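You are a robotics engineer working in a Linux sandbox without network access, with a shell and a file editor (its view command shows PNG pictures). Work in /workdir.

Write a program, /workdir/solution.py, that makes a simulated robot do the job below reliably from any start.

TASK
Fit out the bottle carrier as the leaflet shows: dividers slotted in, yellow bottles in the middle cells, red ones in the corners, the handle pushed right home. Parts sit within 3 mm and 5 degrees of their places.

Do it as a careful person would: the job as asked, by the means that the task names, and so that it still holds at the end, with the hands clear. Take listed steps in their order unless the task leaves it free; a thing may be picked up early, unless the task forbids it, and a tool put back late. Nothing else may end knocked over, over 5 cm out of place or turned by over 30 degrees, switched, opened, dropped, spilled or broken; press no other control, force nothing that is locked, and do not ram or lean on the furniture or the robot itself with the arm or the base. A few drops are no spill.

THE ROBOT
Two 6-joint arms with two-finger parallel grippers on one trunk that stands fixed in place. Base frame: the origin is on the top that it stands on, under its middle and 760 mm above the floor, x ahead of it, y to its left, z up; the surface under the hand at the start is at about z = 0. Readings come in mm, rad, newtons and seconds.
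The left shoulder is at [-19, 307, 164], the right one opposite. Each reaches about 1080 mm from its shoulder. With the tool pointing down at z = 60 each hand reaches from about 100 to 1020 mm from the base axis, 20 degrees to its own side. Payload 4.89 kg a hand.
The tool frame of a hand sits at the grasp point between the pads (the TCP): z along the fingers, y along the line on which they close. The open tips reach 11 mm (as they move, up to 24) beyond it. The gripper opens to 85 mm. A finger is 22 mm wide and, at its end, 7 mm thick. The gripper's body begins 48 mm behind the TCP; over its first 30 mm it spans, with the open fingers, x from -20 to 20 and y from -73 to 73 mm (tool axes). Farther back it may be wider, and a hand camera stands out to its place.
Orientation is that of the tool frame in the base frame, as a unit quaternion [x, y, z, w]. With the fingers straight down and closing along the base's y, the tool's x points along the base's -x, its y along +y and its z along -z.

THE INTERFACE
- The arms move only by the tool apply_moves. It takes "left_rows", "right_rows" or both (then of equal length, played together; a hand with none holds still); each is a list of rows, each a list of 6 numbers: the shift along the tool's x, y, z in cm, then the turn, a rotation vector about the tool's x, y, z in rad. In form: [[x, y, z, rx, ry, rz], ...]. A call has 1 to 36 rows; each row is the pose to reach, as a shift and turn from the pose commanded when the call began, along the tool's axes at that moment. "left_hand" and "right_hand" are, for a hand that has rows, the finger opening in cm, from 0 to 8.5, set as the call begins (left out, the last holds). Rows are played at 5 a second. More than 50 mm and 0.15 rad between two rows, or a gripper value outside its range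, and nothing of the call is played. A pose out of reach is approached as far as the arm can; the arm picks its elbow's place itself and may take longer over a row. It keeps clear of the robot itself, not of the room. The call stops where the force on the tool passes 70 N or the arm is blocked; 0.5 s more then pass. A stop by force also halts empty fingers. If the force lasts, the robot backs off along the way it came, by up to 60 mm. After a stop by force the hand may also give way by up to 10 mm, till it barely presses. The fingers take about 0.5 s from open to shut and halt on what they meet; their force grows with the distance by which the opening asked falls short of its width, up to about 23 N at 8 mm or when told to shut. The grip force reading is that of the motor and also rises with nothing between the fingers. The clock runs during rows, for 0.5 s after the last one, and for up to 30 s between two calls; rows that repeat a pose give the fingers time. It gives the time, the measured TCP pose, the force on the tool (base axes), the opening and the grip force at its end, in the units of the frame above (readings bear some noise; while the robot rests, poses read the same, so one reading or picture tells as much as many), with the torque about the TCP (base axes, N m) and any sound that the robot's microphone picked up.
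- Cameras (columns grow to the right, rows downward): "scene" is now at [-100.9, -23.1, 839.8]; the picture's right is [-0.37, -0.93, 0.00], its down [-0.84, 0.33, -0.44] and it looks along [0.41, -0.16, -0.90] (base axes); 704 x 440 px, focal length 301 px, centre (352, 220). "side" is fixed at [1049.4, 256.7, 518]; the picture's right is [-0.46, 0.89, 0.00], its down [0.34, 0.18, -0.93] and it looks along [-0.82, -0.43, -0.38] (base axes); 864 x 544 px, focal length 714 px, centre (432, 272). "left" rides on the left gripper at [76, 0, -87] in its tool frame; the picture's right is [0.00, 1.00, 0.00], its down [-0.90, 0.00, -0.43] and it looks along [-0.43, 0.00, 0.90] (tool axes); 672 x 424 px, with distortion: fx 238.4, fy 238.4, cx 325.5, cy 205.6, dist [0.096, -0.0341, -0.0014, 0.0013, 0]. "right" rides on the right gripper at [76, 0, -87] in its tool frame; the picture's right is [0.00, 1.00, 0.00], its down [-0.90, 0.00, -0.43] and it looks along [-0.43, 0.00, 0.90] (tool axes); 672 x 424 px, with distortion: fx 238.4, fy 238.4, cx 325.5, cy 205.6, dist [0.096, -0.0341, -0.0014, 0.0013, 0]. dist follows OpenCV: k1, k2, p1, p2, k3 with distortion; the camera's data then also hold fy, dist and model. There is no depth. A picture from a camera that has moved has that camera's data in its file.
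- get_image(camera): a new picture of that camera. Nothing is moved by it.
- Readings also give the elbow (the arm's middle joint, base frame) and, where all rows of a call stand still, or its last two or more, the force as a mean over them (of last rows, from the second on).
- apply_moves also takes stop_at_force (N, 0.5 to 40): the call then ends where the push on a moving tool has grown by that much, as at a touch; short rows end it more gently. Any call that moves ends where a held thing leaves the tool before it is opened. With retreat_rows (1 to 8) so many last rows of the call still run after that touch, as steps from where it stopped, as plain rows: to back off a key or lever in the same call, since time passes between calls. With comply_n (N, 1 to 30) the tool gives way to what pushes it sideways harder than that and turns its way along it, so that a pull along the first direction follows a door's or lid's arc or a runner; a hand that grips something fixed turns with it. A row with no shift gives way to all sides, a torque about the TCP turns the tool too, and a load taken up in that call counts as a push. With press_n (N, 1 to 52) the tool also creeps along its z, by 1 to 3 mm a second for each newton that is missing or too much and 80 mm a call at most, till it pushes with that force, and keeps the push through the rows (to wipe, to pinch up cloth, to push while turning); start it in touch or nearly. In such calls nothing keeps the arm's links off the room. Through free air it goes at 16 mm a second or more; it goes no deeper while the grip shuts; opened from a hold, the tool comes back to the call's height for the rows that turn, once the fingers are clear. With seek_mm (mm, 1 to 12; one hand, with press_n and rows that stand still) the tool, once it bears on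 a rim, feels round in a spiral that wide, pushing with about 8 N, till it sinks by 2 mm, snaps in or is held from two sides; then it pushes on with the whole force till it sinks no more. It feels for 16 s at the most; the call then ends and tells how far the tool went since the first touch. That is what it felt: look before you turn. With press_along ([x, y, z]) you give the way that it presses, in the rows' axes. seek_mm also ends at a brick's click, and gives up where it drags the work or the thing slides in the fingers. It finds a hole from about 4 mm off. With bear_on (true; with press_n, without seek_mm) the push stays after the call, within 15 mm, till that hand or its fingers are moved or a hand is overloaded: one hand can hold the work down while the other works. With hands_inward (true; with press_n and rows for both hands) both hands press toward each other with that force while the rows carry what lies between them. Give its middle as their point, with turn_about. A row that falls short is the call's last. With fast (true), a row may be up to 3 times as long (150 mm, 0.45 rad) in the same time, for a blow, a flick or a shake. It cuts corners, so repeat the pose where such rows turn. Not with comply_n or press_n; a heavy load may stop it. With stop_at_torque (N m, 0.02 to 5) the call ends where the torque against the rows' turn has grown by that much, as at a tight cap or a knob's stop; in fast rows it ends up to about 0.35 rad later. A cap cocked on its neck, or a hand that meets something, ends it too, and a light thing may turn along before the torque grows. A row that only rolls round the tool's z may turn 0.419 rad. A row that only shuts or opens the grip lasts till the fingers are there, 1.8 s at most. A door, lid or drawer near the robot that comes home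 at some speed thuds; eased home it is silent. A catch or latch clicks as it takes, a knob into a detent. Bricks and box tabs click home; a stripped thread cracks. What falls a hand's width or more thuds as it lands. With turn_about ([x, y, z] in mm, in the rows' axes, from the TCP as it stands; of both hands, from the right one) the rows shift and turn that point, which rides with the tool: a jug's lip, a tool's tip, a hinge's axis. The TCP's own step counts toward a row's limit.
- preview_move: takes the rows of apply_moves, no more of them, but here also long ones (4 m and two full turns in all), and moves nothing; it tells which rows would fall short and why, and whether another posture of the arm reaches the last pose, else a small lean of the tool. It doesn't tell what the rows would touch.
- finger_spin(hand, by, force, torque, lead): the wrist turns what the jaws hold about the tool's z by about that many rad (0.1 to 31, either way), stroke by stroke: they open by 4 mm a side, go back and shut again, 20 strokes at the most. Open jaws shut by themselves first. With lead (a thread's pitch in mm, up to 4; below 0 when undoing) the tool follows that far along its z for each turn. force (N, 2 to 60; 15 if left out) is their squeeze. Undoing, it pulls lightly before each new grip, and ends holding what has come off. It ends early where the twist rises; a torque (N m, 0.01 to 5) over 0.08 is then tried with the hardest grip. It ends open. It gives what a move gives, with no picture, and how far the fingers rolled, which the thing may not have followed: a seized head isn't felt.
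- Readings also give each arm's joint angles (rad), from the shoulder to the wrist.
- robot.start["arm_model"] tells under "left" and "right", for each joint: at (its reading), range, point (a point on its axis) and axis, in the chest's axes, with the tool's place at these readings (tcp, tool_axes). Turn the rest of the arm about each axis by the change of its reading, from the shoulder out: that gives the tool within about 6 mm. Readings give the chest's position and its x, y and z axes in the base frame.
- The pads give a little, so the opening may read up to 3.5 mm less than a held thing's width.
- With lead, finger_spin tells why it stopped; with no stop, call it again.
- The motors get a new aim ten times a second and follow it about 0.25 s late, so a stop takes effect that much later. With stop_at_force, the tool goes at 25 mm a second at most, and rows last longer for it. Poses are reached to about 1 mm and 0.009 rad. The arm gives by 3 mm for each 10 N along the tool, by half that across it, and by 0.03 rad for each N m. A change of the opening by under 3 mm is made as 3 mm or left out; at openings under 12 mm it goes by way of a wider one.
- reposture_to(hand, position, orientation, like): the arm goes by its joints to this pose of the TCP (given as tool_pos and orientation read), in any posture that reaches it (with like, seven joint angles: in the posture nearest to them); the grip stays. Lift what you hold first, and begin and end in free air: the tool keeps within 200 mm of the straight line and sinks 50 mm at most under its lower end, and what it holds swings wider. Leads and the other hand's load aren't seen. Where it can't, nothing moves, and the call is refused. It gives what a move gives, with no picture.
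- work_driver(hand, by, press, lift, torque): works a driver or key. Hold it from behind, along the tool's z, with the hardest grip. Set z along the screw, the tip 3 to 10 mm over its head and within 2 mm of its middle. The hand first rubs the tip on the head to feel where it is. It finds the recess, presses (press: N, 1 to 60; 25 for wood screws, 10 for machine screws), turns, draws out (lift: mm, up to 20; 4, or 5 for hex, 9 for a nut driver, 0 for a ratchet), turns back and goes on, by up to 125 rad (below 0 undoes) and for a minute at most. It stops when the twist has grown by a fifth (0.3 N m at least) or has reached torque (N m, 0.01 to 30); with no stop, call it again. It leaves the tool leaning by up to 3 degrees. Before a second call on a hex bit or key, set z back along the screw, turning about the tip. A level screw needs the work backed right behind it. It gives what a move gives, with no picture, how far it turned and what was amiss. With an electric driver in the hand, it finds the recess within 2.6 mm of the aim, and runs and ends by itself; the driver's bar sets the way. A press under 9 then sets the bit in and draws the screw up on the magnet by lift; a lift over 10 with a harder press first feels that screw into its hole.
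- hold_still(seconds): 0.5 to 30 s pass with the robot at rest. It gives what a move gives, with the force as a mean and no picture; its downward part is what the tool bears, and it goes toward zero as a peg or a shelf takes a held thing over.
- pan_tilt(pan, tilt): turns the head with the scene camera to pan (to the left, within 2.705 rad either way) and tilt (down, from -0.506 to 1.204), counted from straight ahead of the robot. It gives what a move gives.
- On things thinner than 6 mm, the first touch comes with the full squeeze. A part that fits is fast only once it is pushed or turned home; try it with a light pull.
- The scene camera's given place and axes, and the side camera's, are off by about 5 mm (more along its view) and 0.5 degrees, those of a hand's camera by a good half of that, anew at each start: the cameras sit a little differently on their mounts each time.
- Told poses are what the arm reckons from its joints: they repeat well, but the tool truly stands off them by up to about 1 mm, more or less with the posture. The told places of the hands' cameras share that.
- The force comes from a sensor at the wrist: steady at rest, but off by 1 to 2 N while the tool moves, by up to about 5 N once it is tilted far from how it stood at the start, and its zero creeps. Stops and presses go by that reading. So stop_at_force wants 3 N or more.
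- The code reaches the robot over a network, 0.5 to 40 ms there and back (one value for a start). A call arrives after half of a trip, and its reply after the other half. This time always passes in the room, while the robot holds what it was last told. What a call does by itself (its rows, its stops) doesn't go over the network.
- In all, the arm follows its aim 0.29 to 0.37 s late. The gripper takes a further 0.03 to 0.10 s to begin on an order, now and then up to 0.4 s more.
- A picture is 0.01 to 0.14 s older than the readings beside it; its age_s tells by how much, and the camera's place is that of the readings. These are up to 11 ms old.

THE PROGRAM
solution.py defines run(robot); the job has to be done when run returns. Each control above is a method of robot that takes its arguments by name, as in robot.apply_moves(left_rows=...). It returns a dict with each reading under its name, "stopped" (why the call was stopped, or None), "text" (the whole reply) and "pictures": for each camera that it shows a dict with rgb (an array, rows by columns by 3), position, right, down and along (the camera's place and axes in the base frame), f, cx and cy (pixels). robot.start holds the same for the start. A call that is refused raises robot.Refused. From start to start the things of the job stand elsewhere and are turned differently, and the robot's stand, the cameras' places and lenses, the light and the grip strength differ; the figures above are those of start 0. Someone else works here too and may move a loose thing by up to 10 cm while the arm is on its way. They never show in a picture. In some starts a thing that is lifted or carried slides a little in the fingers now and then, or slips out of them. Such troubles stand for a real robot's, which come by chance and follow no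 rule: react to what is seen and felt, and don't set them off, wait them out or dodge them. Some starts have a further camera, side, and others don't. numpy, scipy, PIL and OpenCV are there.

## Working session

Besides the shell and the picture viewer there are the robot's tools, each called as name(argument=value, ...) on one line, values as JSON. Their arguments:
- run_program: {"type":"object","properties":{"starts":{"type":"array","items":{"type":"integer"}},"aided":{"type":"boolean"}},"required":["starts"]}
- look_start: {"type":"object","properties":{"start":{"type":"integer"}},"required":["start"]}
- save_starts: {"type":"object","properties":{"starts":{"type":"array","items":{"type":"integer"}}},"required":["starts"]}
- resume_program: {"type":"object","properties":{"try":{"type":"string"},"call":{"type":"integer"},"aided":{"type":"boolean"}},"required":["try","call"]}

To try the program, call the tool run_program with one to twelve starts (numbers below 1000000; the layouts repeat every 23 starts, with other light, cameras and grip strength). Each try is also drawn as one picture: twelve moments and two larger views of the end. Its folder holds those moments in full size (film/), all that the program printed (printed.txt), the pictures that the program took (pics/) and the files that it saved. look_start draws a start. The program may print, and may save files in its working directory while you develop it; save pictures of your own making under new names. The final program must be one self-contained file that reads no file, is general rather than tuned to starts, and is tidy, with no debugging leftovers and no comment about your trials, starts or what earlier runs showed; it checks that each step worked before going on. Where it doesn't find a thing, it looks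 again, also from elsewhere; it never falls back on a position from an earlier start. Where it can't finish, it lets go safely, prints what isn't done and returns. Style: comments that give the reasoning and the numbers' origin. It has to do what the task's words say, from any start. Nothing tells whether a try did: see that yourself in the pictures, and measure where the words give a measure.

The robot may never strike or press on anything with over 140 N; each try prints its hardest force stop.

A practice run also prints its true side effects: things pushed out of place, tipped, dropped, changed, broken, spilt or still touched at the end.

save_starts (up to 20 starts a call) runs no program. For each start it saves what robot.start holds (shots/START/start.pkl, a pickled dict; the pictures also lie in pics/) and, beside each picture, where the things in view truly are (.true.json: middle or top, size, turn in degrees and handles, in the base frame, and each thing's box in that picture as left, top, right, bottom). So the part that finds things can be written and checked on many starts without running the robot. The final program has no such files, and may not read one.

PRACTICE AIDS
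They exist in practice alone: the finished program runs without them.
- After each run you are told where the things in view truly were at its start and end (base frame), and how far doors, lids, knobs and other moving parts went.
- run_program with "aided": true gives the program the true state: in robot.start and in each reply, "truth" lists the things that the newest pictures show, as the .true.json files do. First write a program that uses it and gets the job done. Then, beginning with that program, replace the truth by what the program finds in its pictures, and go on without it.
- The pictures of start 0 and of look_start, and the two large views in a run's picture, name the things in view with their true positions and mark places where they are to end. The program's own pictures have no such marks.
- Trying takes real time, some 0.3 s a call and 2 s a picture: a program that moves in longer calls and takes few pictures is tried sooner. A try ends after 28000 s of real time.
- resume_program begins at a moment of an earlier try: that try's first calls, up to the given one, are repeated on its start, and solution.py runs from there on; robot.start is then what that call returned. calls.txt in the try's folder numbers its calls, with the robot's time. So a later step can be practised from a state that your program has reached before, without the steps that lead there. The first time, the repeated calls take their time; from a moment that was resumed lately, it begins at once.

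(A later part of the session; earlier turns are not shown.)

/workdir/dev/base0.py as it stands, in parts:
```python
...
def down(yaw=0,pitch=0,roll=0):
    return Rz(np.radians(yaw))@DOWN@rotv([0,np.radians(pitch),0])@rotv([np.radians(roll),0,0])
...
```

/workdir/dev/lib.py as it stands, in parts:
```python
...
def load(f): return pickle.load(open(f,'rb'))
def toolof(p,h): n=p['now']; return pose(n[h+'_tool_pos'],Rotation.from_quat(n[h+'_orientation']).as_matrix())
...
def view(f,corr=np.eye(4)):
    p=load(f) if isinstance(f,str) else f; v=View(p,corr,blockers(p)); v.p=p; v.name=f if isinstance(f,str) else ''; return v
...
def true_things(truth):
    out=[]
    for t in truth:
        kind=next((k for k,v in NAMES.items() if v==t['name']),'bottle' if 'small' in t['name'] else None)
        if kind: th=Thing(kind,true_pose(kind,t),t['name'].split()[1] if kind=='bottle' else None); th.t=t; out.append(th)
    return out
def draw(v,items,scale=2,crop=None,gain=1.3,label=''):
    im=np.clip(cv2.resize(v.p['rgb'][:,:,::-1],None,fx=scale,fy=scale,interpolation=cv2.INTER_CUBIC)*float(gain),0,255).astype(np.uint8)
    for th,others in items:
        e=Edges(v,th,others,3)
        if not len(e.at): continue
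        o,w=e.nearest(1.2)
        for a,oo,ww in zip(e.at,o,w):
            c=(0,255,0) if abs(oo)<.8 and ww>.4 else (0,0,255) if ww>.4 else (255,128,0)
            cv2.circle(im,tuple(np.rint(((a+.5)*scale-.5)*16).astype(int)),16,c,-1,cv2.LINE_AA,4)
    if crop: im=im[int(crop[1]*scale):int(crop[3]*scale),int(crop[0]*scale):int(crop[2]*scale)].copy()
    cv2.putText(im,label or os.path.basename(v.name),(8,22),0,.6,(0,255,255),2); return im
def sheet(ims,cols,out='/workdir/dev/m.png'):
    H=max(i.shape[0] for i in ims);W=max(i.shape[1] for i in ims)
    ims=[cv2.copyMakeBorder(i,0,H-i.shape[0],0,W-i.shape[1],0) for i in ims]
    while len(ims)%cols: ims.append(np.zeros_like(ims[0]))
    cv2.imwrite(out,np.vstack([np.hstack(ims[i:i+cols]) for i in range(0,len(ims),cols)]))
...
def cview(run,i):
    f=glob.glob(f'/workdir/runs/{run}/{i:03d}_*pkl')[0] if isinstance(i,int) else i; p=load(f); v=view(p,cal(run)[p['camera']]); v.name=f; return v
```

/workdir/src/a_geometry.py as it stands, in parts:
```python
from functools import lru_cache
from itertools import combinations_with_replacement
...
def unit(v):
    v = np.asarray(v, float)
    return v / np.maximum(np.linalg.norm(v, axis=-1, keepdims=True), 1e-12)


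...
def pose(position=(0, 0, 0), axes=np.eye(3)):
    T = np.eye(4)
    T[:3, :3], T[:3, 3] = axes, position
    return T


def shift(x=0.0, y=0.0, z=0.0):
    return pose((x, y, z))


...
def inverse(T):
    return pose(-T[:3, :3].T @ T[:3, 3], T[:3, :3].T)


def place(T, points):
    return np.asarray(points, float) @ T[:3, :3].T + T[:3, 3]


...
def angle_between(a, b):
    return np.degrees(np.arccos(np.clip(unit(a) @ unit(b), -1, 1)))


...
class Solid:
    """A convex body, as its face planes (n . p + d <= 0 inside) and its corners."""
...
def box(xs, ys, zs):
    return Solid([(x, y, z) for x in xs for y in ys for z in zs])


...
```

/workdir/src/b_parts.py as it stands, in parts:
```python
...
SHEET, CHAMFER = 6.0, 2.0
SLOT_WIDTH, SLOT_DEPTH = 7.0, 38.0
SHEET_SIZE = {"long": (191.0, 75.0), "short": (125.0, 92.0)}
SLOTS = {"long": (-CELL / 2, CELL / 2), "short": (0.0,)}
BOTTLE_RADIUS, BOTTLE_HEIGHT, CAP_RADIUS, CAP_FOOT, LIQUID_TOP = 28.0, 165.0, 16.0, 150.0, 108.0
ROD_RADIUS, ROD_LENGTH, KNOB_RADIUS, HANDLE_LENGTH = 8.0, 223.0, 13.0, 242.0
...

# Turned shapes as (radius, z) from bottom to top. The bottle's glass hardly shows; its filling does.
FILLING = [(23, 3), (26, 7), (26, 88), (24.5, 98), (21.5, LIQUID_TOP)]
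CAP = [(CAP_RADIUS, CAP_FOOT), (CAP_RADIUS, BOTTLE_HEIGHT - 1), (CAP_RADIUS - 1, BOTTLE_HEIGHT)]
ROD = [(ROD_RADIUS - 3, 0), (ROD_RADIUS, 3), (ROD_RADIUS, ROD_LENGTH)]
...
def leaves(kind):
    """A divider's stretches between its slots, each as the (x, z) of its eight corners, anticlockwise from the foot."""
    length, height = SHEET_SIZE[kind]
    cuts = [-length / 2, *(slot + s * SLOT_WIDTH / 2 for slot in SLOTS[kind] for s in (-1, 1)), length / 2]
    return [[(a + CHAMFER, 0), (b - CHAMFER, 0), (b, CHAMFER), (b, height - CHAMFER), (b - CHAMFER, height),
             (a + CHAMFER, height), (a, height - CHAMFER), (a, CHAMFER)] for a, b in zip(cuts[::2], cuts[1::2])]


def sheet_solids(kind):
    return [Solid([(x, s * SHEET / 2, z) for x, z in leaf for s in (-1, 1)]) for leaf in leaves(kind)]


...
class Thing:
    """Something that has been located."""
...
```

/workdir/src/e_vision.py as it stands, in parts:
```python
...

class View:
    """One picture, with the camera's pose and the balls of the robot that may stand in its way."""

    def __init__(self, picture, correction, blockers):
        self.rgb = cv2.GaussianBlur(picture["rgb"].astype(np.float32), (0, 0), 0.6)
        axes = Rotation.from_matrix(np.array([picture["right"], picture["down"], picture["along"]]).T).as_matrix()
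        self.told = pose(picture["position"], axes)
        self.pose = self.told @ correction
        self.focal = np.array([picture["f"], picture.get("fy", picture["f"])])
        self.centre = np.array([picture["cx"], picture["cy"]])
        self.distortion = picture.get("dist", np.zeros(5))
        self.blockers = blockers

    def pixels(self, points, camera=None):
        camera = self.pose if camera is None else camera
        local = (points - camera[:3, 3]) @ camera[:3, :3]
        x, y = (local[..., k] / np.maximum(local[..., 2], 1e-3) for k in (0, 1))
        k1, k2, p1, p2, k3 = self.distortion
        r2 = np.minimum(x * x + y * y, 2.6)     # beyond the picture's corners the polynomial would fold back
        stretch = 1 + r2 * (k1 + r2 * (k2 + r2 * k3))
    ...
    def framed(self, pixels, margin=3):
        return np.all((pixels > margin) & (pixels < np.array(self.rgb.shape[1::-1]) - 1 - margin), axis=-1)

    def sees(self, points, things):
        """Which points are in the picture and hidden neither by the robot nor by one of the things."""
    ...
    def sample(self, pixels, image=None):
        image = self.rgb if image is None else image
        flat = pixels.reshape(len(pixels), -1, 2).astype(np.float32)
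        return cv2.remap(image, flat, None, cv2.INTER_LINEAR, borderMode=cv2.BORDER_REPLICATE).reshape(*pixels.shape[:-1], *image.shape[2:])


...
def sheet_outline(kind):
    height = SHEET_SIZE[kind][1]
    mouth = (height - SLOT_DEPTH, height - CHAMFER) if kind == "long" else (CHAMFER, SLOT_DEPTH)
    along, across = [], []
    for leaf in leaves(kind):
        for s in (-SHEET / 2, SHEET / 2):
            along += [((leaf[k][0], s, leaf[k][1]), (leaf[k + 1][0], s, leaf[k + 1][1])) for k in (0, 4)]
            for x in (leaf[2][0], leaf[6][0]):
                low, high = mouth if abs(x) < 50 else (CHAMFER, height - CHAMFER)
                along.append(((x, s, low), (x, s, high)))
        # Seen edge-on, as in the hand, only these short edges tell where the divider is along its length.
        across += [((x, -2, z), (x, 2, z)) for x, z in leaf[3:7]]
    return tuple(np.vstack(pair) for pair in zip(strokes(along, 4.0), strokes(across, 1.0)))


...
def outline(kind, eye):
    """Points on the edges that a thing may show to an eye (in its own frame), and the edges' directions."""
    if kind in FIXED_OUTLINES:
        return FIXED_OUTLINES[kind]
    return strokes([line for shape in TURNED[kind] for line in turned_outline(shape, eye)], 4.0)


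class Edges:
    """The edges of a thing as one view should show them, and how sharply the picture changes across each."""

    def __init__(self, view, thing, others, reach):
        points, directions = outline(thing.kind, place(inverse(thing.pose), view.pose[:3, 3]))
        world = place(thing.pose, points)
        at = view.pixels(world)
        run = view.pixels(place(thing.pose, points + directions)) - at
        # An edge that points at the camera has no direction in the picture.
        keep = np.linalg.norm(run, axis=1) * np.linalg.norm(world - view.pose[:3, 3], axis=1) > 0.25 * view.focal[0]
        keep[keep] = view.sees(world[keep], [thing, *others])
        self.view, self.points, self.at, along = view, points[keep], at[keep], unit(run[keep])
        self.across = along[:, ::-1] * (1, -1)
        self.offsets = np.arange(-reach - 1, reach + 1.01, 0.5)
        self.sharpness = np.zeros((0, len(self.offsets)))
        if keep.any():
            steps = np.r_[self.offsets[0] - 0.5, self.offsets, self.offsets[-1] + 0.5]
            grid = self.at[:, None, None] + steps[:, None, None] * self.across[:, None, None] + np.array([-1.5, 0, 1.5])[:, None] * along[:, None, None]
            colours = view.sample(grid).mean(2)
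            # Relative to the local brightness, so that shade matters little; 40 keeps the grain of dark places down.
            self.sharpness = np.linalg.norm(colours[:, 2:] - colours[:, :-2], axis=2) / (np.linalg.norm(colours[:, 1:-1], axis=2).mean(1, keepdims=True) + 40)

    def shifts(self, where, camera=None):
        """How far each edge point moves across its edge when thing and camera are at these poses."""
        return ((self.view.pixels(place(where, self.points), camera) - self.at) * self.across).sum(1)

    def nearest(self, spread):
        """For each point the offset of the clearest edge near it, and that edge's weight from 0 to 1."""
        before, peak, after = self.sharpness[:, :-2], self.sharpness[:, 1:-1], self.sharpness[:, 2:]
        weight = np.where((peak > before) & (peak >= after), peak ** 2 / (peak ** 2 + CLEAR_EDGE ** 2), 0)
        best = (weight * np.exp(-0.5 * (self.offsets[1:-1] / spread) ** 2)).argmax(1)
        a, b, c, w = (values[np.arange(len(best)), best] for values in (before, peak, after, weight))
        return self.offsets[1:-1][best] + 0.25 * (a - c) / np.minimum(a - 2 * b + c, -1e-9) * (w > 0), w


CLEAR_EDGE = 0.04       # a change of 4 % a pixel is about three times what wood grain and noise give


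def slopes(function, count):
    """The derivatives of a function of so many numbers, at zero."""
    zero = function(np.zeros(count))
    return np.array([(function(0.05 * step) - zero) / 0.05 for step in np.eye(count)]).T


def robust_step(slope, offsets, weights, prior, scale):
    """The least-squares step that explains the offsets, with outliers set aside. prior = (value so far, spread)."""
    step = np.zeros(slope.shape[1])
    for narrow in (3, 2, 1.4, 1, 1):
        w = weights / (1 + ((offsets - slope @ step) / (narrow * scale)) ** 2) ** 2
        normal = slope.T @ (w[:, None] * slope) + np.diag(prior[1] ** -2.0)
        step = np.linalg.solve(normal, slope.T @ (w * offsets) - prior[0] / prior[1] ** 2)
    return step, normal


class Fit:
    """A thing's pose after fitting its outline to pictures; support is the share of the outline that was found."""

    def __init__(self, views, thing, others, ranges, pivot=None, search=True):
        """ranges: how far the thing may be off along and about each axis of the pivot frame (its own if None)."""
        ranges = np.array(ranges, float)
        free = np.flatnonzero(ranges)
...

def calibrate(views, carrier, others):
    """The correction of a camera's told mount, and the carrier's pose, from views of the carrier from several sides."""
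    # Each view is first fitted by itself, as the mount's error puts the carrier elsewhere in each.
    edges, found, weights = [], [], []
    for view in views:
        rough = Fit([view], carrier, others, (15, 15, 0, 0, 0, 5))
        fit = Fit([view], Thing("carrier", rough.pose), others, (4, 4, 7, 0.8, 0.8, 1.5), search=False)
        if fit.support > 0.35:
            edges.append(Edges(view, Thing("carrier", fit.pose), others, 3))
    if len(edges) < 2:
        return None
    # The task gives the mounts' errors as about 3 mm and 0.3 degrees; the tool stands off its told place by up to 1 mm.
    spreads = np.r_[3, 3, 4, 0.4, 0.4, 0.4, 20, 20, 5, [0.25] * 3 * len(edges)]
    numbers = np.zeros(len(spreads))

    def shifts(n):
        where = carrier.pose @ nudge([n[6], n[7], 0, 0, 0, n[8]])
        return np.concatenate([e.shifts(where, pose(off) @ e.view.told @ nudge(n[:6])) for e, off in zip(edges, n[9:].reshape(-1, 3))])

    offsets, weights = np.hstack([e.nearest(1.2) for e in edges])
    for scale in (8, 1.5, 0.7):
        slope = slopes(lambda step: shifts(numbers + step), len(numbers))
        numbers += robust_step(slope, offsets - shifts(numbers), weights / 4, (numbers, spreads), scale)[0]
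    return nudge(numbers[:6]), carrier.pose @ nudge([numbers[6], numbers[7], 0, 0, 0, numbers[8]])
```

```bash
cd /workdir; python - <<'E'
s=open('src/b_parts.py').read()
s=s.replace("28.0, 165.0, 16.0, 150.0, 108.0","28.0, 165.0, 15.4, 150.0, 108.0")
s=s.replace("""# Turned shapes as (radius, z) from bottom to top. The bottle's glass hardly shows; its filling does.
FILLING = [(23, 3), (26, 7), (26, 88), (24.5, 98), (21.5, LIQUID_TOP)]
CAP = [(CAP_RADIUS, CAP_FOOT), (CAP_RADIUS, BOTTLE_HEIGHT - 1), (CAP_RADIUS - 1, BOTTLE_HEIGHT)]""",
"""# Turned shapes as (radius, z) from bottom to top. Above its filling the bottle's glass hardly shows.
FILLING = [(25, 0), (BOTTLE_RADIUS, 3), (BOTTLE_RADIUS, 86), (24, 97), (19.4, LIQUID_TOP)]
CAP = [(CAP_RADIUS, CAP_FOOT), (CAP_RADIUS, BOTTLE_HEIGHT)]""")
s=s.replace("""    return [Solid([(x, s * SHEET / 2, z) for x, z in leaf for s in (-1, 1)]) for leaf in leaves(kind)]
""","""    height = SHEET_SIZE[kind][1]
    web = (0, height - SLOT_DEPTH) if kind == "long" else (SLOT_DEPTH, height - CHAMFER)
    return [*(Solid([(x, s * SHEET / 2, z) for x, z in leaf for s in (-1, 1)]) for leaf in leaves(kind)),
            box((SLOTS[kind][0] - SLOT_WIDTH, SLOTS[kind][-1] + SLOT_WIDTH), (-SHEET / 2, SHEET / 2), web)]
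""")
open('src/b_parts.py','w').write(s)

s=open('src/e_vision.py').read()
s=s.replace('''class View:
''','''CLEAR_EDGE = 0.04       # a change of 4 % a pixel is about three times what wood grain and noise give
BEARINGS = 12


def edge_votes(rgb):
    """For each of twelve bearings, how clearly (0 to 1) an edge runs that way at each pixel."""
    gx, gy = cv2.Sobel(rgb, -1, 1, 0, scale=1 / 8), cv2.Sobel(rgb, -1, 0, 1, scale=1 / 8)
    xx, xy, yy = (gx * gx).sum(2), (gx * gy).sum(2), (gy * gy).sum(2)
    # Relative to the local brightness, so that shade matters little; 40 keeps the grain of dark places down.
    power = (xx + yy) / (np.linalg.norm(cv2.blur(rgb, (7, 7)), axis=2) + 40) ** 2
    clear, doubled = power / (power + (2 * CLEAR_EDGE) ** 2), np.arctan2(-2 * xy, yy - xx)
    return np.array([clear * np.exp(6 * (np.cos(doubled - np.float32(2 * np.pi * k / BEARINGS)) - 1)) for k in range(BEARINGS)])


def soften(votes, blur):
    """Blurred, so that a coarse search does not step over an edge, and less their surroundings, so that clutter earns nothing."""
    return np.array([cv2.GaussianBlur(layer, (0, 0), blur) - cv2.blur(layer, (21, 21)) for layer in votes])


def bearing_index(directions):
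    return np.rint(np.arctan2(directions[..., 1], directions[..., 0]) * BEARINGS / np.pi).astype(int) % BEARINGS


class View:
''')
s=s.replace('''        self.blockers = blockers
''','''        self.blockers = blockers

    @cached_property
    def votes(self):
        """Edge votes for a coarse and for a fine search."""
        votes = edge_votes(self.rgb)
        return soften(votes, 2.0), soften(votes, 0.7)
''')
a=s.index('class Edges'); b=s.index('def calibrate')
s=s[:a]+'''class Edges:
    """The edges of a thing as one view should show them."""

    def __init__(self, view, thing, others):
        points, directions = outline(thing.kind, place(inverse(thing.pose), view.pose[:3, 3]))
        world = place(thing.pose, points)
        at = view.pixels(world)
        run = view.pixels(place(thing.pose, points + directions)) - at
        # An edge that points at the camera has no direction in the picture.
        keep = np.linalg.norm(run, axis=1) * np.linalg.norm(world - view.pose[:3, 3], axis=1) > 0.25 * view.focal[0]
        keep[keep] = view.sees(world[keep], [thing, *others])
        self.view, self.points, self.at, self.along = view, points[keep], at[keep], unit(run[keep])
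        self.across = self.along[:, ::-1] * (1, -1)

    def shifts(self, where, camera=None):
        """How far each edge point moves across its edge when thing and camera are at these poses."""
        return ((self.view.pixels(place(where, self.points), camera) - self.at) * self.across).sum(1)

    def votes(self, poses, fine):
        """For each of many poses of the thing, the sum of the picture's votes along its edges."""
        table = self.view.votes[fine]
        pixels = self.view.pixels(self.points @ poses[:, :3, :3].transpose(0, 2, 1) + poses[:, None, :3, 3])
        columns, rows = np.moveaxis(np.rint(pixels).astype(int), -1, 0)
        return table[bearing_index(self.along), np.clip(rows, 0, table.shape[1] - 1), np.clip(columns, 0, table.shape[2] - 1)].sum(1)

    def nearest(self, spread):
        """For each point the offset of the clearest edge within about spread pixels, and that edge's weight from 0 to 1."""
        if not len(self.at):
            return np.zeros((2, 0))
        steps = np.arange(-5.5, 5.6, 0.5)
        grid = (self.at[:, None, None] + steps[:, None, None] * self.across[:, None, None]
                + np.array([-1.5, 0, 1.5])[:, None] * self.along[:, None, None])
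        colours = self.view.sample(grid).mean(2)
        sharp = np.linalg.norm(colours[:, 2:] - colours[:, :-2], axis=2) / (np.linalg.norm(colours, axis=2).mean(1, keepdims=True) + 40)
        before, peak, after, offsets = sharp[:, :-2], sharp[:, 1:-1], sharp[:, 2:], steps[2:-2]
        weight = np.where((peak > before) & (peak >= after), peak ** 2 / (peak ** 2 + CLEAR_EDGE ** 2), 0)
        best = (weight * np.exp(-0.5 * (offsets / spread) ** 2)).argmax(1)
        a, b, c, w = (values[np.arange(len(best)), best] for values in (before, peak, after, weight))
        return offsets[best] + 0.25 * (a - c) / np.minimum(a - 2 * b + c, -1e-9) * (w > 0), w


def slopes(function, count):
    """The derivatives of a function of so many numbers, at zero."""
    zero = function(np.zeros(count))
    return np.array([(function(0.05 * step) - zero) / 0.05 for step in np.eye(count)]).T


def robust_step(slope, offsets, weights, prior, scale):
    """The least-squares step that explains the offsets, with outliers set aside. prior = (value so far, spread)."""
    step = np.zeros(slope.shape[1])
    for narrow in (3, 2, 1.4, 1, 1):
        w = weights / (1 + ((offsets - slope @ step) / (narrow * scale)) ** 2) ** 2
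        normal = slope.T @ (w[:, None] * slope) + np.diag(prior[1] ** -2.0)
        step = np.linalg.solve(normal, slope.T @ (w * offsets) - prior[0] / prior[1] ** 2)
    return step, normal


class Fit:
    """A thing's pose after fitting its outline to pictures. Of the count outline points in view, the share support lies on edges."""

    def __init__(self, views, thing, others, ranges, pivot=None, search=True):
        """ranges: how far the thing may be off along and about each axis of the pivot frame (its own if None)."""
        self.views, self.thing, self.others = views, thing, [other for other in others if other is not thing]
        self.free, self.pivot = np.flatnonzero(ranges), thing.pose if pivot is None else pivot
        ranges = np.array(ranges, float)[self.free]
        self.pose, self.support, self.count, self.numbers = thing.pose, 0.0, 0, np.zeros(len(ranges))
        for spread in [None] * search + [2.5, 1.5, 1.2]:
            edges = [Edges(view, Thing(thing.kind, self.pose), self.others) for view in views]
            slope = slopes(lambda step: np.concatenate([e.shifts(self.moved(self.numbers + step)[0]) for e in edges]), len(ranges))
            self.count = len(slope)
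            if self.count < 12:
                self.support = 0.0
                return
            if spread is None:
                step = self.search(edges, slope, ranges)
            else:
                offsets, weights = np.hstack([e.nearest(spread) for e in edges])
                step, normal = robust_step(slope, offsets, weights, (self.numbers, ranges / 3), 0.8)
                self.support = float(np.mean(weights * (np.abs(offsets - slope @ step) < 0.8)))
            self.numbers = self.numbers + step
            self.pose = self.moved(self.numbers)[0]
        self.spread = np.sqrt(np.diag(np.linalg.inv(normal)))

    def moved(self, numbers):
        """The thing's pose for each row of numbers."""
        steps = np.zeros((len(np.atleast_2d(numbers)), 6))
        steps[:, self.free] = numbers
        poses = np.tile(np.eye(4), (len(steps), 1, 1))
        poses[:, :3, :3], poses[:, :3, 3] = Rotation.from_rotvec(steps[:, 3:], degrees=True).as_matrix(), steps[:, :3]
        return self.pivot @ poses @ (inverse(self.pivot) @ self.thing.pose)

    def search(self, edges, slope, ranges):
        """Of all steps within the ranges, the one that lays most of the outline on edges. Coarse to fine."""
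        pixel = 1 / np.maximum(np.percentile(np.abs(slope), 90, axis=0), 1e-3)     # what shifts the outline by a pixel
        centres, extent = np.zeros((1, len(ranges))), ranges
        for fine, stride in enumerate((2.5, 1.0)):
            counts = np.maximum(2 * extent / (stride * pixel), 1)
            while counts.prod() * len(centres) > 4000:
                counts = np.maximum(0.9 * counts, 1)
            counts = np.rint(counts).astype(int) | 1
            axes = [(np.arange(n) - n // 2) * 2 * r / n for n, r in zip(counts, extent)]
            steps = (centres[:, None] + np.stack(np.meshgrid(*axes), -1).reshape(-1, len(ranges))).reshape(-1, len(ranges))
            poses = self.moved(steps)
            centres = steps[np.argsort(-sum(e.votes(poses, fine) for e in edges))[:10]]
            extent = np.minimum(extent, 1.5 * extent / counts)
        return centres[0]


'''+s[b:]
s=s.replace('Edges(view, Thing("carrier", fit.pose), others, 3)','Edges(view, Thing("carrier", fit.pose), others)')
open('src/e_vision.py','w').write(s)
s=open('src/a_geometry.py').read().replace('import lru_cache','import cached_property, lru_cache'); open('src/a_geometry.py','w').write(s)
s=open('dev/lib.py').read().replace('Edges(v,th,others,3)','Edges(v,th,others)'); open('dev/lib.py','w').write(s)
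E
cd dev; cat > t_hand.py <<'E'
from lib import *
def middle(kind,P): return place(P,{'long':(0,0,37.5),'short':(0,0,46),'bottle':(0,0,82.5),'handle':(0,0,121)}[kind])
kinds=sys.argv[1].split(',')
for run in('014_start7','014_start0','014_start2','014_start8'):
    for f in sorted(glob.glob(f'/workdir/runs/{run}/0*pkl')):
        p=load(f)
        if not p['load'] or p['camera'] not in p['load'] or p['load'][p['camera']][0] not in kinds or p['now'][p['camera']+'_width']<2: continue
        v=cview(run,f); kind,G=p['load'][p['camera']]; T=toolof(p,p['camera']); th=Thing(kind,T@inverse(G)); t=time.time()
        ts=[x for x in true_things(p['truth']) if x.kind==kind]
        if not ts: continue
        tr=min(ts,key=lambda x:np.linalg.norm(x.t['centre']-middle(kind,th.pose)))
        fit=Fit([v],th,[],(6,1,10,.5,8,.5),pivot=T@shift(0,0,8))
        if fit.count<12: continue
        err=(middle(kind,fit.pose)-tr.t['centre'])@T[:3,:3]
        print(run[4:],os.path.basename(f)[:-4].ljust(16),fit.count,round(fit.support,2),fit.numbers,'sd',fit.spread[[0,2,4]],'err',err.round(1),'tilt',round(angle_between(fit.pose[:3,2],Z),1),tr.t['tilt'],round(time.time()-t,2))
E
python t_hand.py long,short
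```

```text
start7 012_long_shut    143 0.69 [-0.06  0.41 -0.35 -0.02  0.15  0.15] sd [0.48 0.57 0.7 ] err [-0.   0.6 -0.5] tilt 0.0 0 0.1
start7 013_long_lift    140 0.7 [-0.73  0.12 -0.09 -0.02 -0.26  0.13] sd [0.46 0.55 0.68] err [-0.4 -0.1 -0.3] tilt 0.4 0 0.08
start7 014_long_hover   132 0.7 [-1.03 -0.14 -0.15 -0.05 -0.04  0.07] sd [0.46 0.54 0.68] err [-1.2 -0.4 -0.3] tilt 0.1 0 0.28
start7 015_long_low     132 0.71 [-0.73 -0.06 -0.03 -0.05  0.05  0.14] sd [0.49 0.59 0.77] err [-0.3 -0.2 -0.6] tilt 0.2 0 0.2
start7 016_long_in      148 0.71 [-0.82  0.17  1.54 -0.02  1.58  0.17] sd [0.47 0.81 0.48] err [-0.3  0.5  1.4] tilt 1.6 0 0.08
start7 019_short_shut   85 0.89 [ 0.18 -0.54 -0.59  0.   -0.14  0.03] sd [0.2  0.22 0.35] err [ 0.1 -0.3 -0.6] tilt 0.1 0 0.19
start7 020_short_lift   84 0.86 [ 0.08 -0.44 -0.57 -0.01 -0.16  0.04] sd [0.2  0.23 0.36] err [ 0.1 -0.3 -0.5] tilt 0.1 0 0.08
start7 021_short_hover  90 0.82 [ 0.2  -0.25 -0.61  0.03 -0.22 -0.02] sd [0.21 0.24 0.38] err [ 0.7 -0.8 -0.9] tilt 0.3 0 0.08
start7 022_short_low    93 0.84 [-0.03 -0.14 -0.89  0.03 -0.21 -0.04] sd [0.21 0.23 0.35] err [ 0.3 -0.4 -0.8] tilt 0.3 0 0.09
start7 023_short_in     87 0.78 [-0.23 -0.4   0.21  0.06  0.98 -0.05] sd [0.23 0.28 0.39] err [ 0.4 -0.7  0.2] tilt 0.9 0 0.18
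start7 026_short_shut   84 0.8 [ 0.15 -0.46  0.31 -0.01 -0.95  0.06] sd [0.22 0.24 0.39] err [-0.4 -0.5  0.1] tilt 0.7 0 0.08
start7 027_short_lift   82 0.79 [ 0.79 -0.6   0.06  0.01 -0.09  0.02] sd [0.22 0.24 0.36] err [ 0.4 -0.4 -0.9] tilt 0.2 0 0.22
start7 028_short_hover  86 0.83 [ 0.61 -0.31 -0.18 -0.   -0.24  0.03] sd [0.22 0.24 0.39] err [ 0.6 -0.  -0.6] tilt 0.4 0 0.09
start7 029_short_low    90 0.78 [-0.4  -0.26  1.02  0.03  0.4  -0.02] sd [0.23 0.3  0.39] err [-0.3  0.2  0.6] tilt 0.3 0 0.08
start7 030_short_in     87 0.84 [ 0.55 -0.31 -0.05 -0.   -0.18  0.  ] sd [0.2  0.22 0.34] err [ 0.4 -0.8 -0.5] tilt 0.1 0 0.09
start0 012_long_shut    111 0.72 [ 0.77  0.96 -0.02  0.02  0.46  0.15] sd [0.5  0.67 0.86] err [ 0.8 -0.1 -0.1] tilt 0.3 0 0.07
start0 013_long_lift    105 0.68 [ 0.09  1.02  0.58  0.02 -0.26 -0.  ] sd [0.51 0.69 0.87] err [-0.1  0.1  0.8] tilt 0.5 0 0.15
start0 014_long_hover   119 0.76 [-0.97  0.91  0.51  0.02  1.79 -0.08] sd [0.55 0.68 0.85] err [-0.6  0.5  0.1] tilt 1.8 0 0.07
start0 015_long_low     107 0.83 [ 0.8   0.75  3.11  0.03 -1.09 -0.04] sd [0.52 0.7  0.96] err [ 1.1  0.6 -1.1] tilt 1.1 2 0.07
start0 016_long_in      108 0.86 [ 0.44  0.71  3.67  0.03 -0.99 -0.08] sd [0.52 0.7  0.97] err [0.8 0.7 0. ] tilt 1.1 1 0.07
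start0 019_short_shut   86 0.83 [-0.3   0.08 -0.15  0.04 -0.31 -0.05] sd [0.24 0.28 0.44] err [ 0.4 -0.2 -0.7] tilt 0.4 0 0.08
start0 020_short_lift   87 0.8 [-0.43 -0.04 -0.08  0.   -0.3   0.01] sd [0.24 0.28 0.42] err [ 0.3  0.7 -1.1] tilt 0.4 0 0.08
start0 021_short_hover  87 0.81 [-0.14  0.21 -0.1  -0.02 -0.25  0.04] sd [0.23 0.26 0.4 ] err [ 0.5  0.3 -0.7] tilt 0.3 0 0.08
start0 022_short_low    81 0.67 [  3.52   0.16 -10.54   0.02   8.27  -0.03] sd [0.32 0.58 0.6 ] err [ 0.5 -0.2  7. ] tilt 8.4 3 0.08
start0 023_short_in     85 0.16 [-0.93 -0.1  -4.86  0.01  1.11 -0.02] sd [0.51 0.76 1.09] err [-14.7   0.6  22.8] tilt 1.3 4 0.08
start0 026_short_shut   86 0.77 [ 0.53  0.01 -2.54  0.03 -1.88 -0.04] sd [0.27 0.35 0.5 ] err [-0.8 -0.2 -2.1] tilt 1.6 0 0.08
start0 027_short_lift   80 0.8 [ 0.58  0.2  -2.54  0.01 -1.27 -0.  ] sd [0.28 0.37 0.43] err [ 0.   0.7 -1.7] tilt 1.2 0 0.09
start0 028_short_hover  85 0.83 [-0.06  0.37 -1.5   0.01 -0.19  0.01] sd [0.23 0.26 0.4 ] err [-0.2  0.1 -1.2] tilt 0.5 1 0.09
start0 029_short_low    83 0.82 [ 0.02  0.39 -1.68 -0.01 -0.16  0.03] sd [0.23 0.27 0.39] err [-0.2  0.6 -0.7] tilt 0.5 1 0.08
start0 030_short_in     82 0.83 [ 0.2   0.07 -1.86  0.02 -0.72 -0.02] sd [0.22 0.27 0.37] err [ 0.3  0.3 -0.3] tilt 0.7 1 0.08
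start2 012_long_shut    107 0.83 [ 0.56  0.44 -0.51  0.01  0.14 -0.06] sd [0.48 0.63 0.84] err [ 0.6  0.9 -0.4] tilt 0.2 0 0.08
start2 013_long_lift    103 0.79 [ 0.56  0.58  0.12  0.03 -0.31 -0.12] sd [0.5  0.65 0.88] err [ 0.3  0.7 -0.1] tilt 0.3 0 0.08
start2 014_long_hover   102 0.74 [ 0.53  0.74  0.06  0.02  0.45 -0.09] sd [0.51 0.67 0.91] err [ 0.7  0.3 -0.3] tilt 0.5 0 0.07
start2 015_long_low     126 0.62 [ 0.34  0.45  3.37  0.02  2.18 -0.08] sd [0.53 0.77 0.77] err [1.5 1.2 3. ] tilt 2.0 0 0.07
start2 016_long_in      113 0.78 [ 0.73  0.39  0.04  0.02  0.12 -0.1 ] sd [0.49 0.64 0.87] err [0.6 0.8 0. ] tilt 0.1 0 0.07
start2 019_short_shut   88 0.79 [ 0.17  0.15 -0.21  0.03 -1.04 -0.04] sd [0.25 0.32 0.47] err [-1.5  0.2 -0.8] tilt 0.9 0 0.08
start2 020_short_lift   87 0.78 [ 0.48  0.03 -0.88  0.05 -0.2  -0.08] sd [0.25 0.29 0.42] err [ 0.5  0.4 -0.9] tilt 0.3 0 0.08
start2 021_short_hover  85 0.72 [ 1.05  0.27 -2.26  0.03 -0.99 -0.06] sd [0.27 0.32 0.44] err [ 0.2  0.1 -2.3] tilt 1.2 0 0.09
start2 022_short_low    86 0.8 [ 0.39  0.3  -0.55  0.06 -0.15 -0.09] sd [0.24 0.29 0.4 ] err [-0.3  0.  -0.8] tilt 0.4 0 0.08
start2 023_short_in     84 0.75 [ 0.69  0.34 -1.36  0.04 -1.7  -0.06] sd [0.26 0.32 0.42] err [-0.7 -0.  -1.5] tilt 1.8 0 0.08
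start2 026_short_shut   88 0.7 [ 1.2   0.13 -1.22  0.03 -1.79 -0.05] sd [0.3  0.42 0.52] err [-0.6  0.3 -1.8] tilt 1.6 0 0.11
start2 027_short_lift   89 0.71 [ 0.16  0.19  1.29  0.04  0.95 -0.06] sd [0.32 0.52 0.51] err [0.1 0.2 0.5] tilt 1.0 0 0.08
start2 028_short_hover  86 0.73 [ 1.45  0.27 -1.47  0.05 -0.83 -0.08] sd [0.28 0.33 0.46] err [-0.3  0.4 -2.1] tilt 1.0 0 0.08
start2 029_short_low    83 0.71 [ 1.5   0.47 -1.41  0.04 -0.91 -0.07] sd [0.28 0.34 0.47] err [-0.4 -0.  -1.9] tilt 1.1 0 0.08
start2 030_short_in     88 0.76 [-0.36  0.19 -0.69  0.04  3.2  -0.06] sd [0.24 0.32 0.43] err [-0.3 -0.1 -0.7] tilt 3.2 3 0.08
start8 012_long_shut    114 0.74 [-0.4   0.27 -0.64  0.    0.73  0.05] sd [0.5  0.64 0.82] err [ 0.2  0.9 -0.8] tilt 0.5 0 0.23
start8 019_long_shut    105 0.76 [ 0.17  0.65 -0.3   0.01  0.32  0.15] sd [0.52 0.65 0.87] err [ 0.2  0.5 -0.7] tilt 0.4 0 0.17
start8 020_long_lift    103 0.69 [-0.43  0.73  0.39  0.01 -0.16  0.15] sd [0.53 0.66 0.89] err [-0.3  0.4 -0.2] tilt 0.3 1 0.17
start8 021_long_hover   107 0.76 [ 0.21  0.62 -0.14 -0.02  0.71  0.16] sd [0.52 0.65 0.87] err [ 0.6  1.  -1.4] tilt 0.8 0 0.17
start8 022_long_low     122 0.68 [ 0.13  0.39  3.63 -0.02  3.63  0.22] sd [0.46 0.75 0.45] err [2.3 0.3 2.6] tilt 3.7 0 0.17
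start8 023_long_in      111 0.79 [-0.05  0.46  0.22 -0.    0.79  0.19] sd [0.51 0.66 0.84] err [ 0.8  0.7 -0.4] tilt 0.7 0 0.23
start8 026_short_shut   82 0.73 [ 0.45  0.34 -1.2  -0.05 -0.01  0.08] sd [0.26 0.32 0.46] err [-0.   0.5 -1.1] tilt 0.2 0 0.08
start8 027_short_lift   84 0.58 [-4.86  0.39 -9.71 -0.03 -0.71  0.05] sd [0.49 0.69 1.04] err [-5.3  0.6 -9.6] tilt 0.6 0 0.08
start8 028_short_hover  82 0.73 [ 0.14  0.42 -0.77 -0.04  0.33  0.06] sd [0.25 0.31 0.44] err [-0.1  0.5 -0.3] tilt 0.3 0 0.08
start8 029_short_low    83 0.79 [ 0.45  0.31 -0.8  -0.02  0.1   0.02] sd [0.24 0.29 0.4 ] err [ 0.2  0.3 -0.5] tilt 0.2 0 0.08
start8 030_short_in     83 0.74 [ 0.26  0.47 -0.61 -0.03  0.25  0.05] sd [0.25 0.3  0.43] err [ 0.3  0.2 -0.3] tilt 0.2 0 0.08
start8 033_short_shut   83 0.76 [-0.22  0.42 -0.47 -0.05 -0.6   0.07] sd [0.29 0.39 0.65] err [-0.9  0.2 -0.8] tilt 0.7 0 0.08
start8 034_short_lift   83 0.76 [-0.43  0.39 -0.77 -0.05  0.12  0.09] sd [0.22 0.25 0.37] err [-0.3  0.2 -0.7] tilt 0.2 0 0.08
start8 035_short_hover  83 0.78 [-0.95  0.37  2.51 -0.06 -0.65  0.09] sd [0.27 0.34 0.47] err [ 1.3  0.3 -0.5] tilt 0.4 1 0.08
start8 036_short_low    85 0.78 [-1.28  0.32  3.11 -0.01 -1.87  0.02] sd [0.26 0.31 0.47] err [-0.1  0.2 -1. ] tilt 1.6 1 0.09
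start8 037_short_in     84 0.75 [-0.79  0.38  2.75 -0.02 -0.67  0.03] sd [0.28 0.35 0.5 ] err [ 0.7  0.2 -0.7] tilt 0.4 1 0.09
```

```bash
cd /workdir/dev; cat > t_strip.py <<'E'
from lib import *
for kind,out in(('short','m'),('long','m2')):
  rows=[]
  for run in('014_start7','014_start0','014_start2','014_start8'):
    for f in sorted(glob.glob(f'/workdir/runs/{run}/0*{kind}_*pkl')):
        p=load(f)
        if not p['load'] or p['now']['left_width']<2 or not any(k in f for k in(('shut','hover','low') if kind=='short' else ('shut','lift','hover','low'))): continue
        v=cview(run,f); G=p['load']['left'][1]; P=toolof(p,'left')@inverse(G); L,H=SHEET_SIZE[kind]; sc=12 if kind=='short' else 8
        xs=np.arange(-L/2-10,L/2+10,1/sc); ys=np.arange(-6,6,1/4)
        if G[0,0]>0: xs=-xs
        pts=np.stack([*np.meshgrid(xs,ys),np.full((len(ys),len(xs)),H)],-1)
        im=np.clip(v.sample(v.pixels(place(P,pts)),p['rgb'].astype(np.float32))[:,:,::-1]*1.2,0,255).astype(np.uint8).copy()
        for leaf in leaves(kind):
            for x,z in leaf[3:7]: c=int((x+L/2+10)*sc); im[:5,c]=(0,255,0)
        cv2.putText(im,run[-1]+' '+os.path.basename(f)[:3]+f[-9:-4],(300,40),0,.5,(0,255,255),1); rows.append(im)
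  sheet(rows,1,f'/workdir/dev/{out}.png')
E
python t_strip.py
```

```text
(no output)
```

View /workdir/dev/m.png

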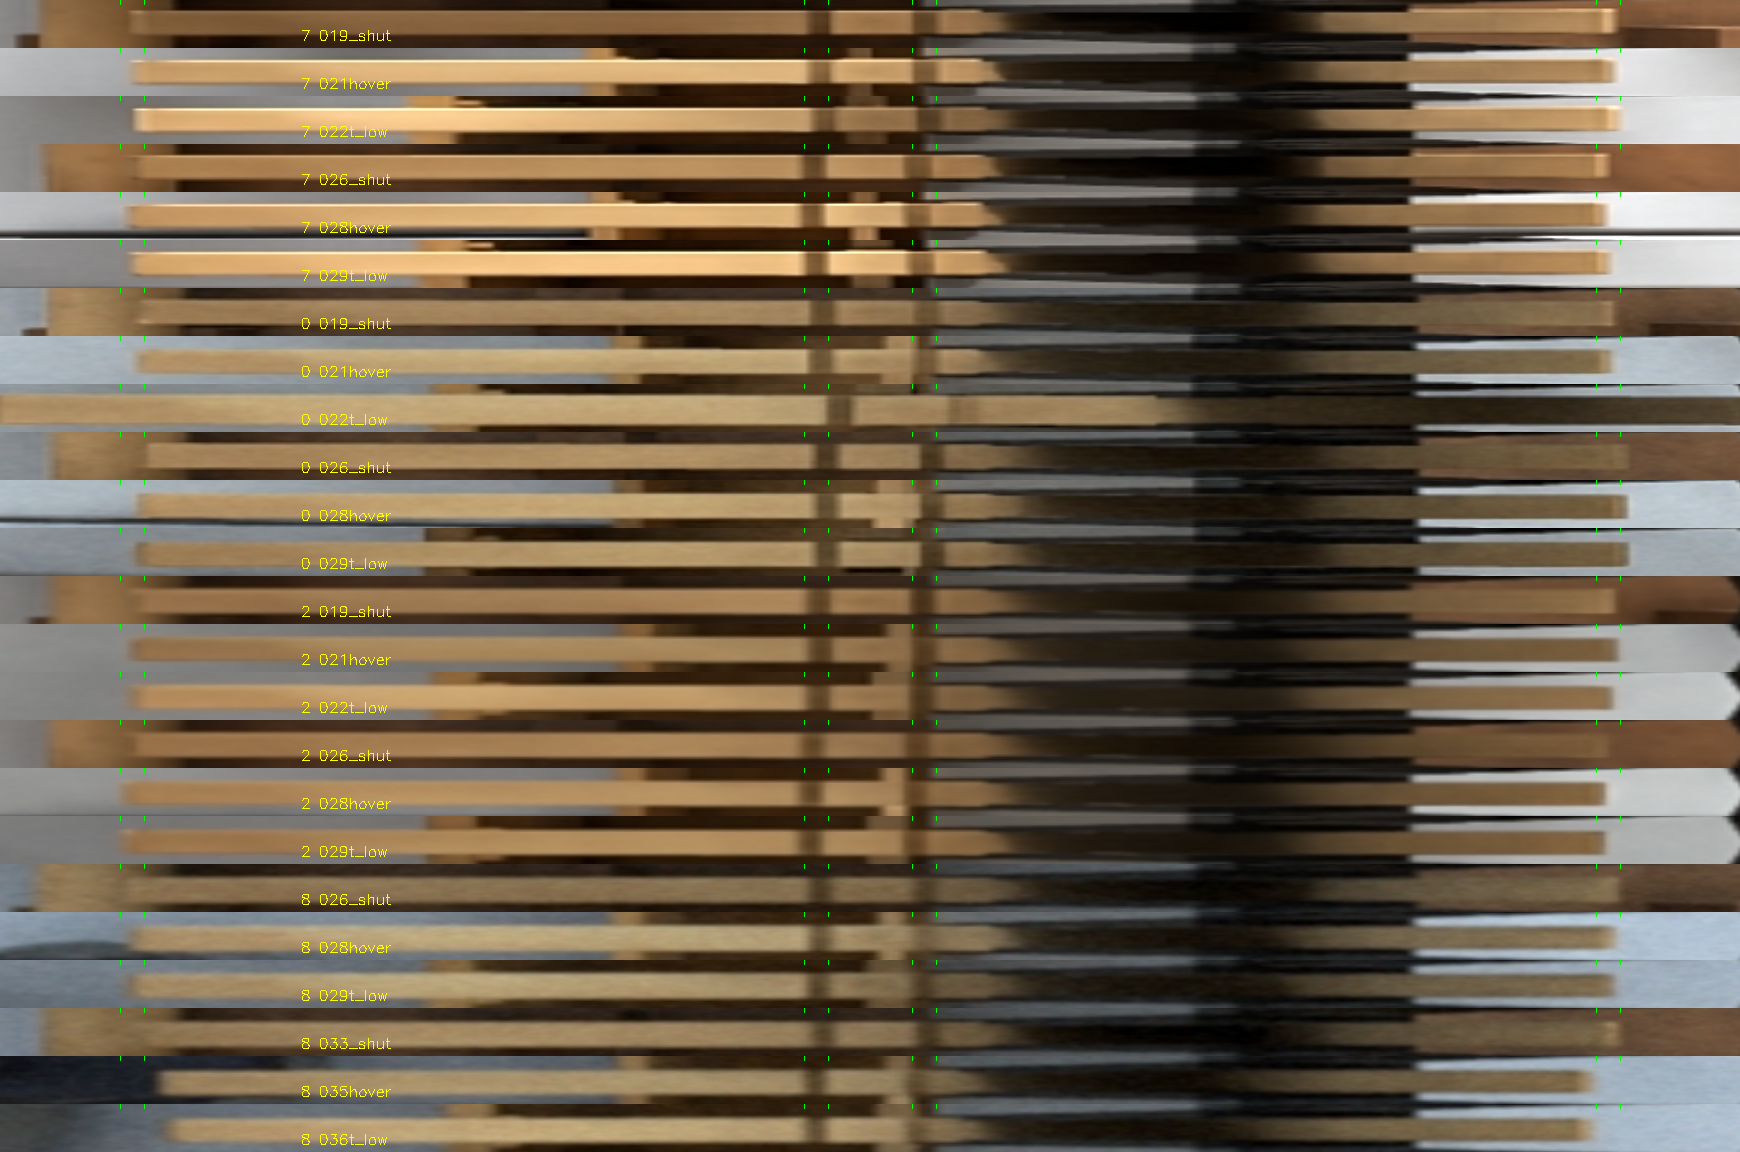

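View /workdir/dev/m2.png

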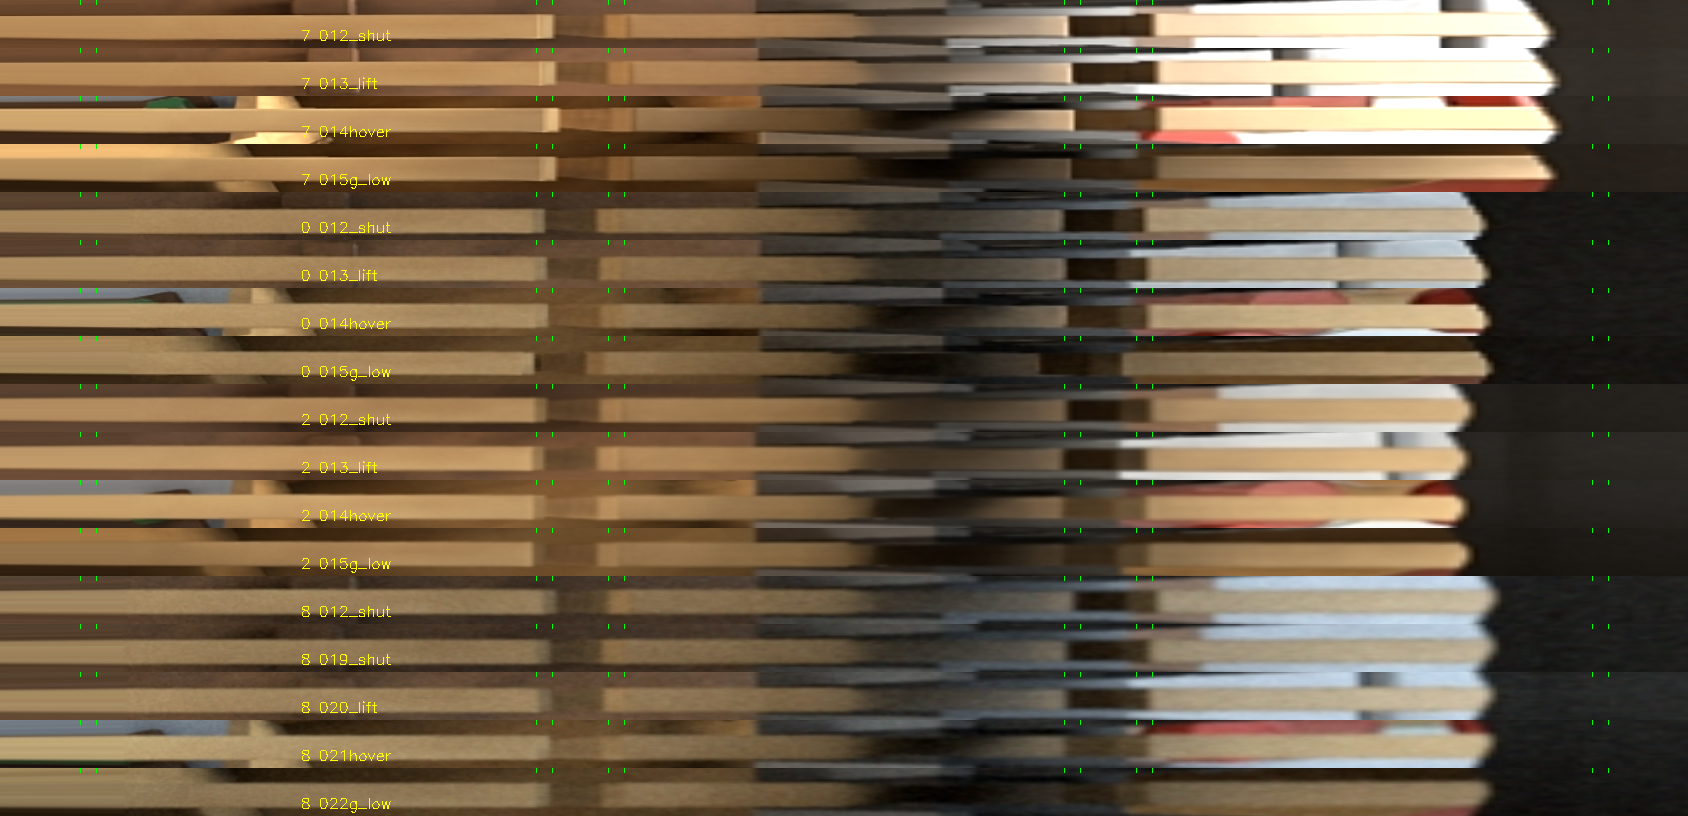

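```bash
cd /workdir/dev; cat > t_mask.py <<'E'
from lib import *
ims=[]
for i in(12,32,4,75):
    v=cview('014_start7',i); im=np.clip(v.p['rgb'][:,:,::-1]*1.0,0,255)**.6*255**.4
    gx,gy=np.meshgrid(np.linspace(-1.45,1.45,400),np.linspace(-.1,1,160)); pts=place(v.pose,np.stack([gx,gy,np.ones_like(gx)],-1).reshape(-1,3)*180)
    s=v.sees(pts,[]); px=v.pixels(pts); im=cv2.resize(im.astype(np.uint8),None,fx=1.4,fy=1.4)
    for (x,y),k,fr in zip(px,s,v.framed(px)):
        if fr and not k: im[int(y*1.4),int(x*1.4)]=(0,255,0)
    ims.append(im[280:])
sheet(ims,2)
E
python t_mask.py
```

```text
(no output)
```

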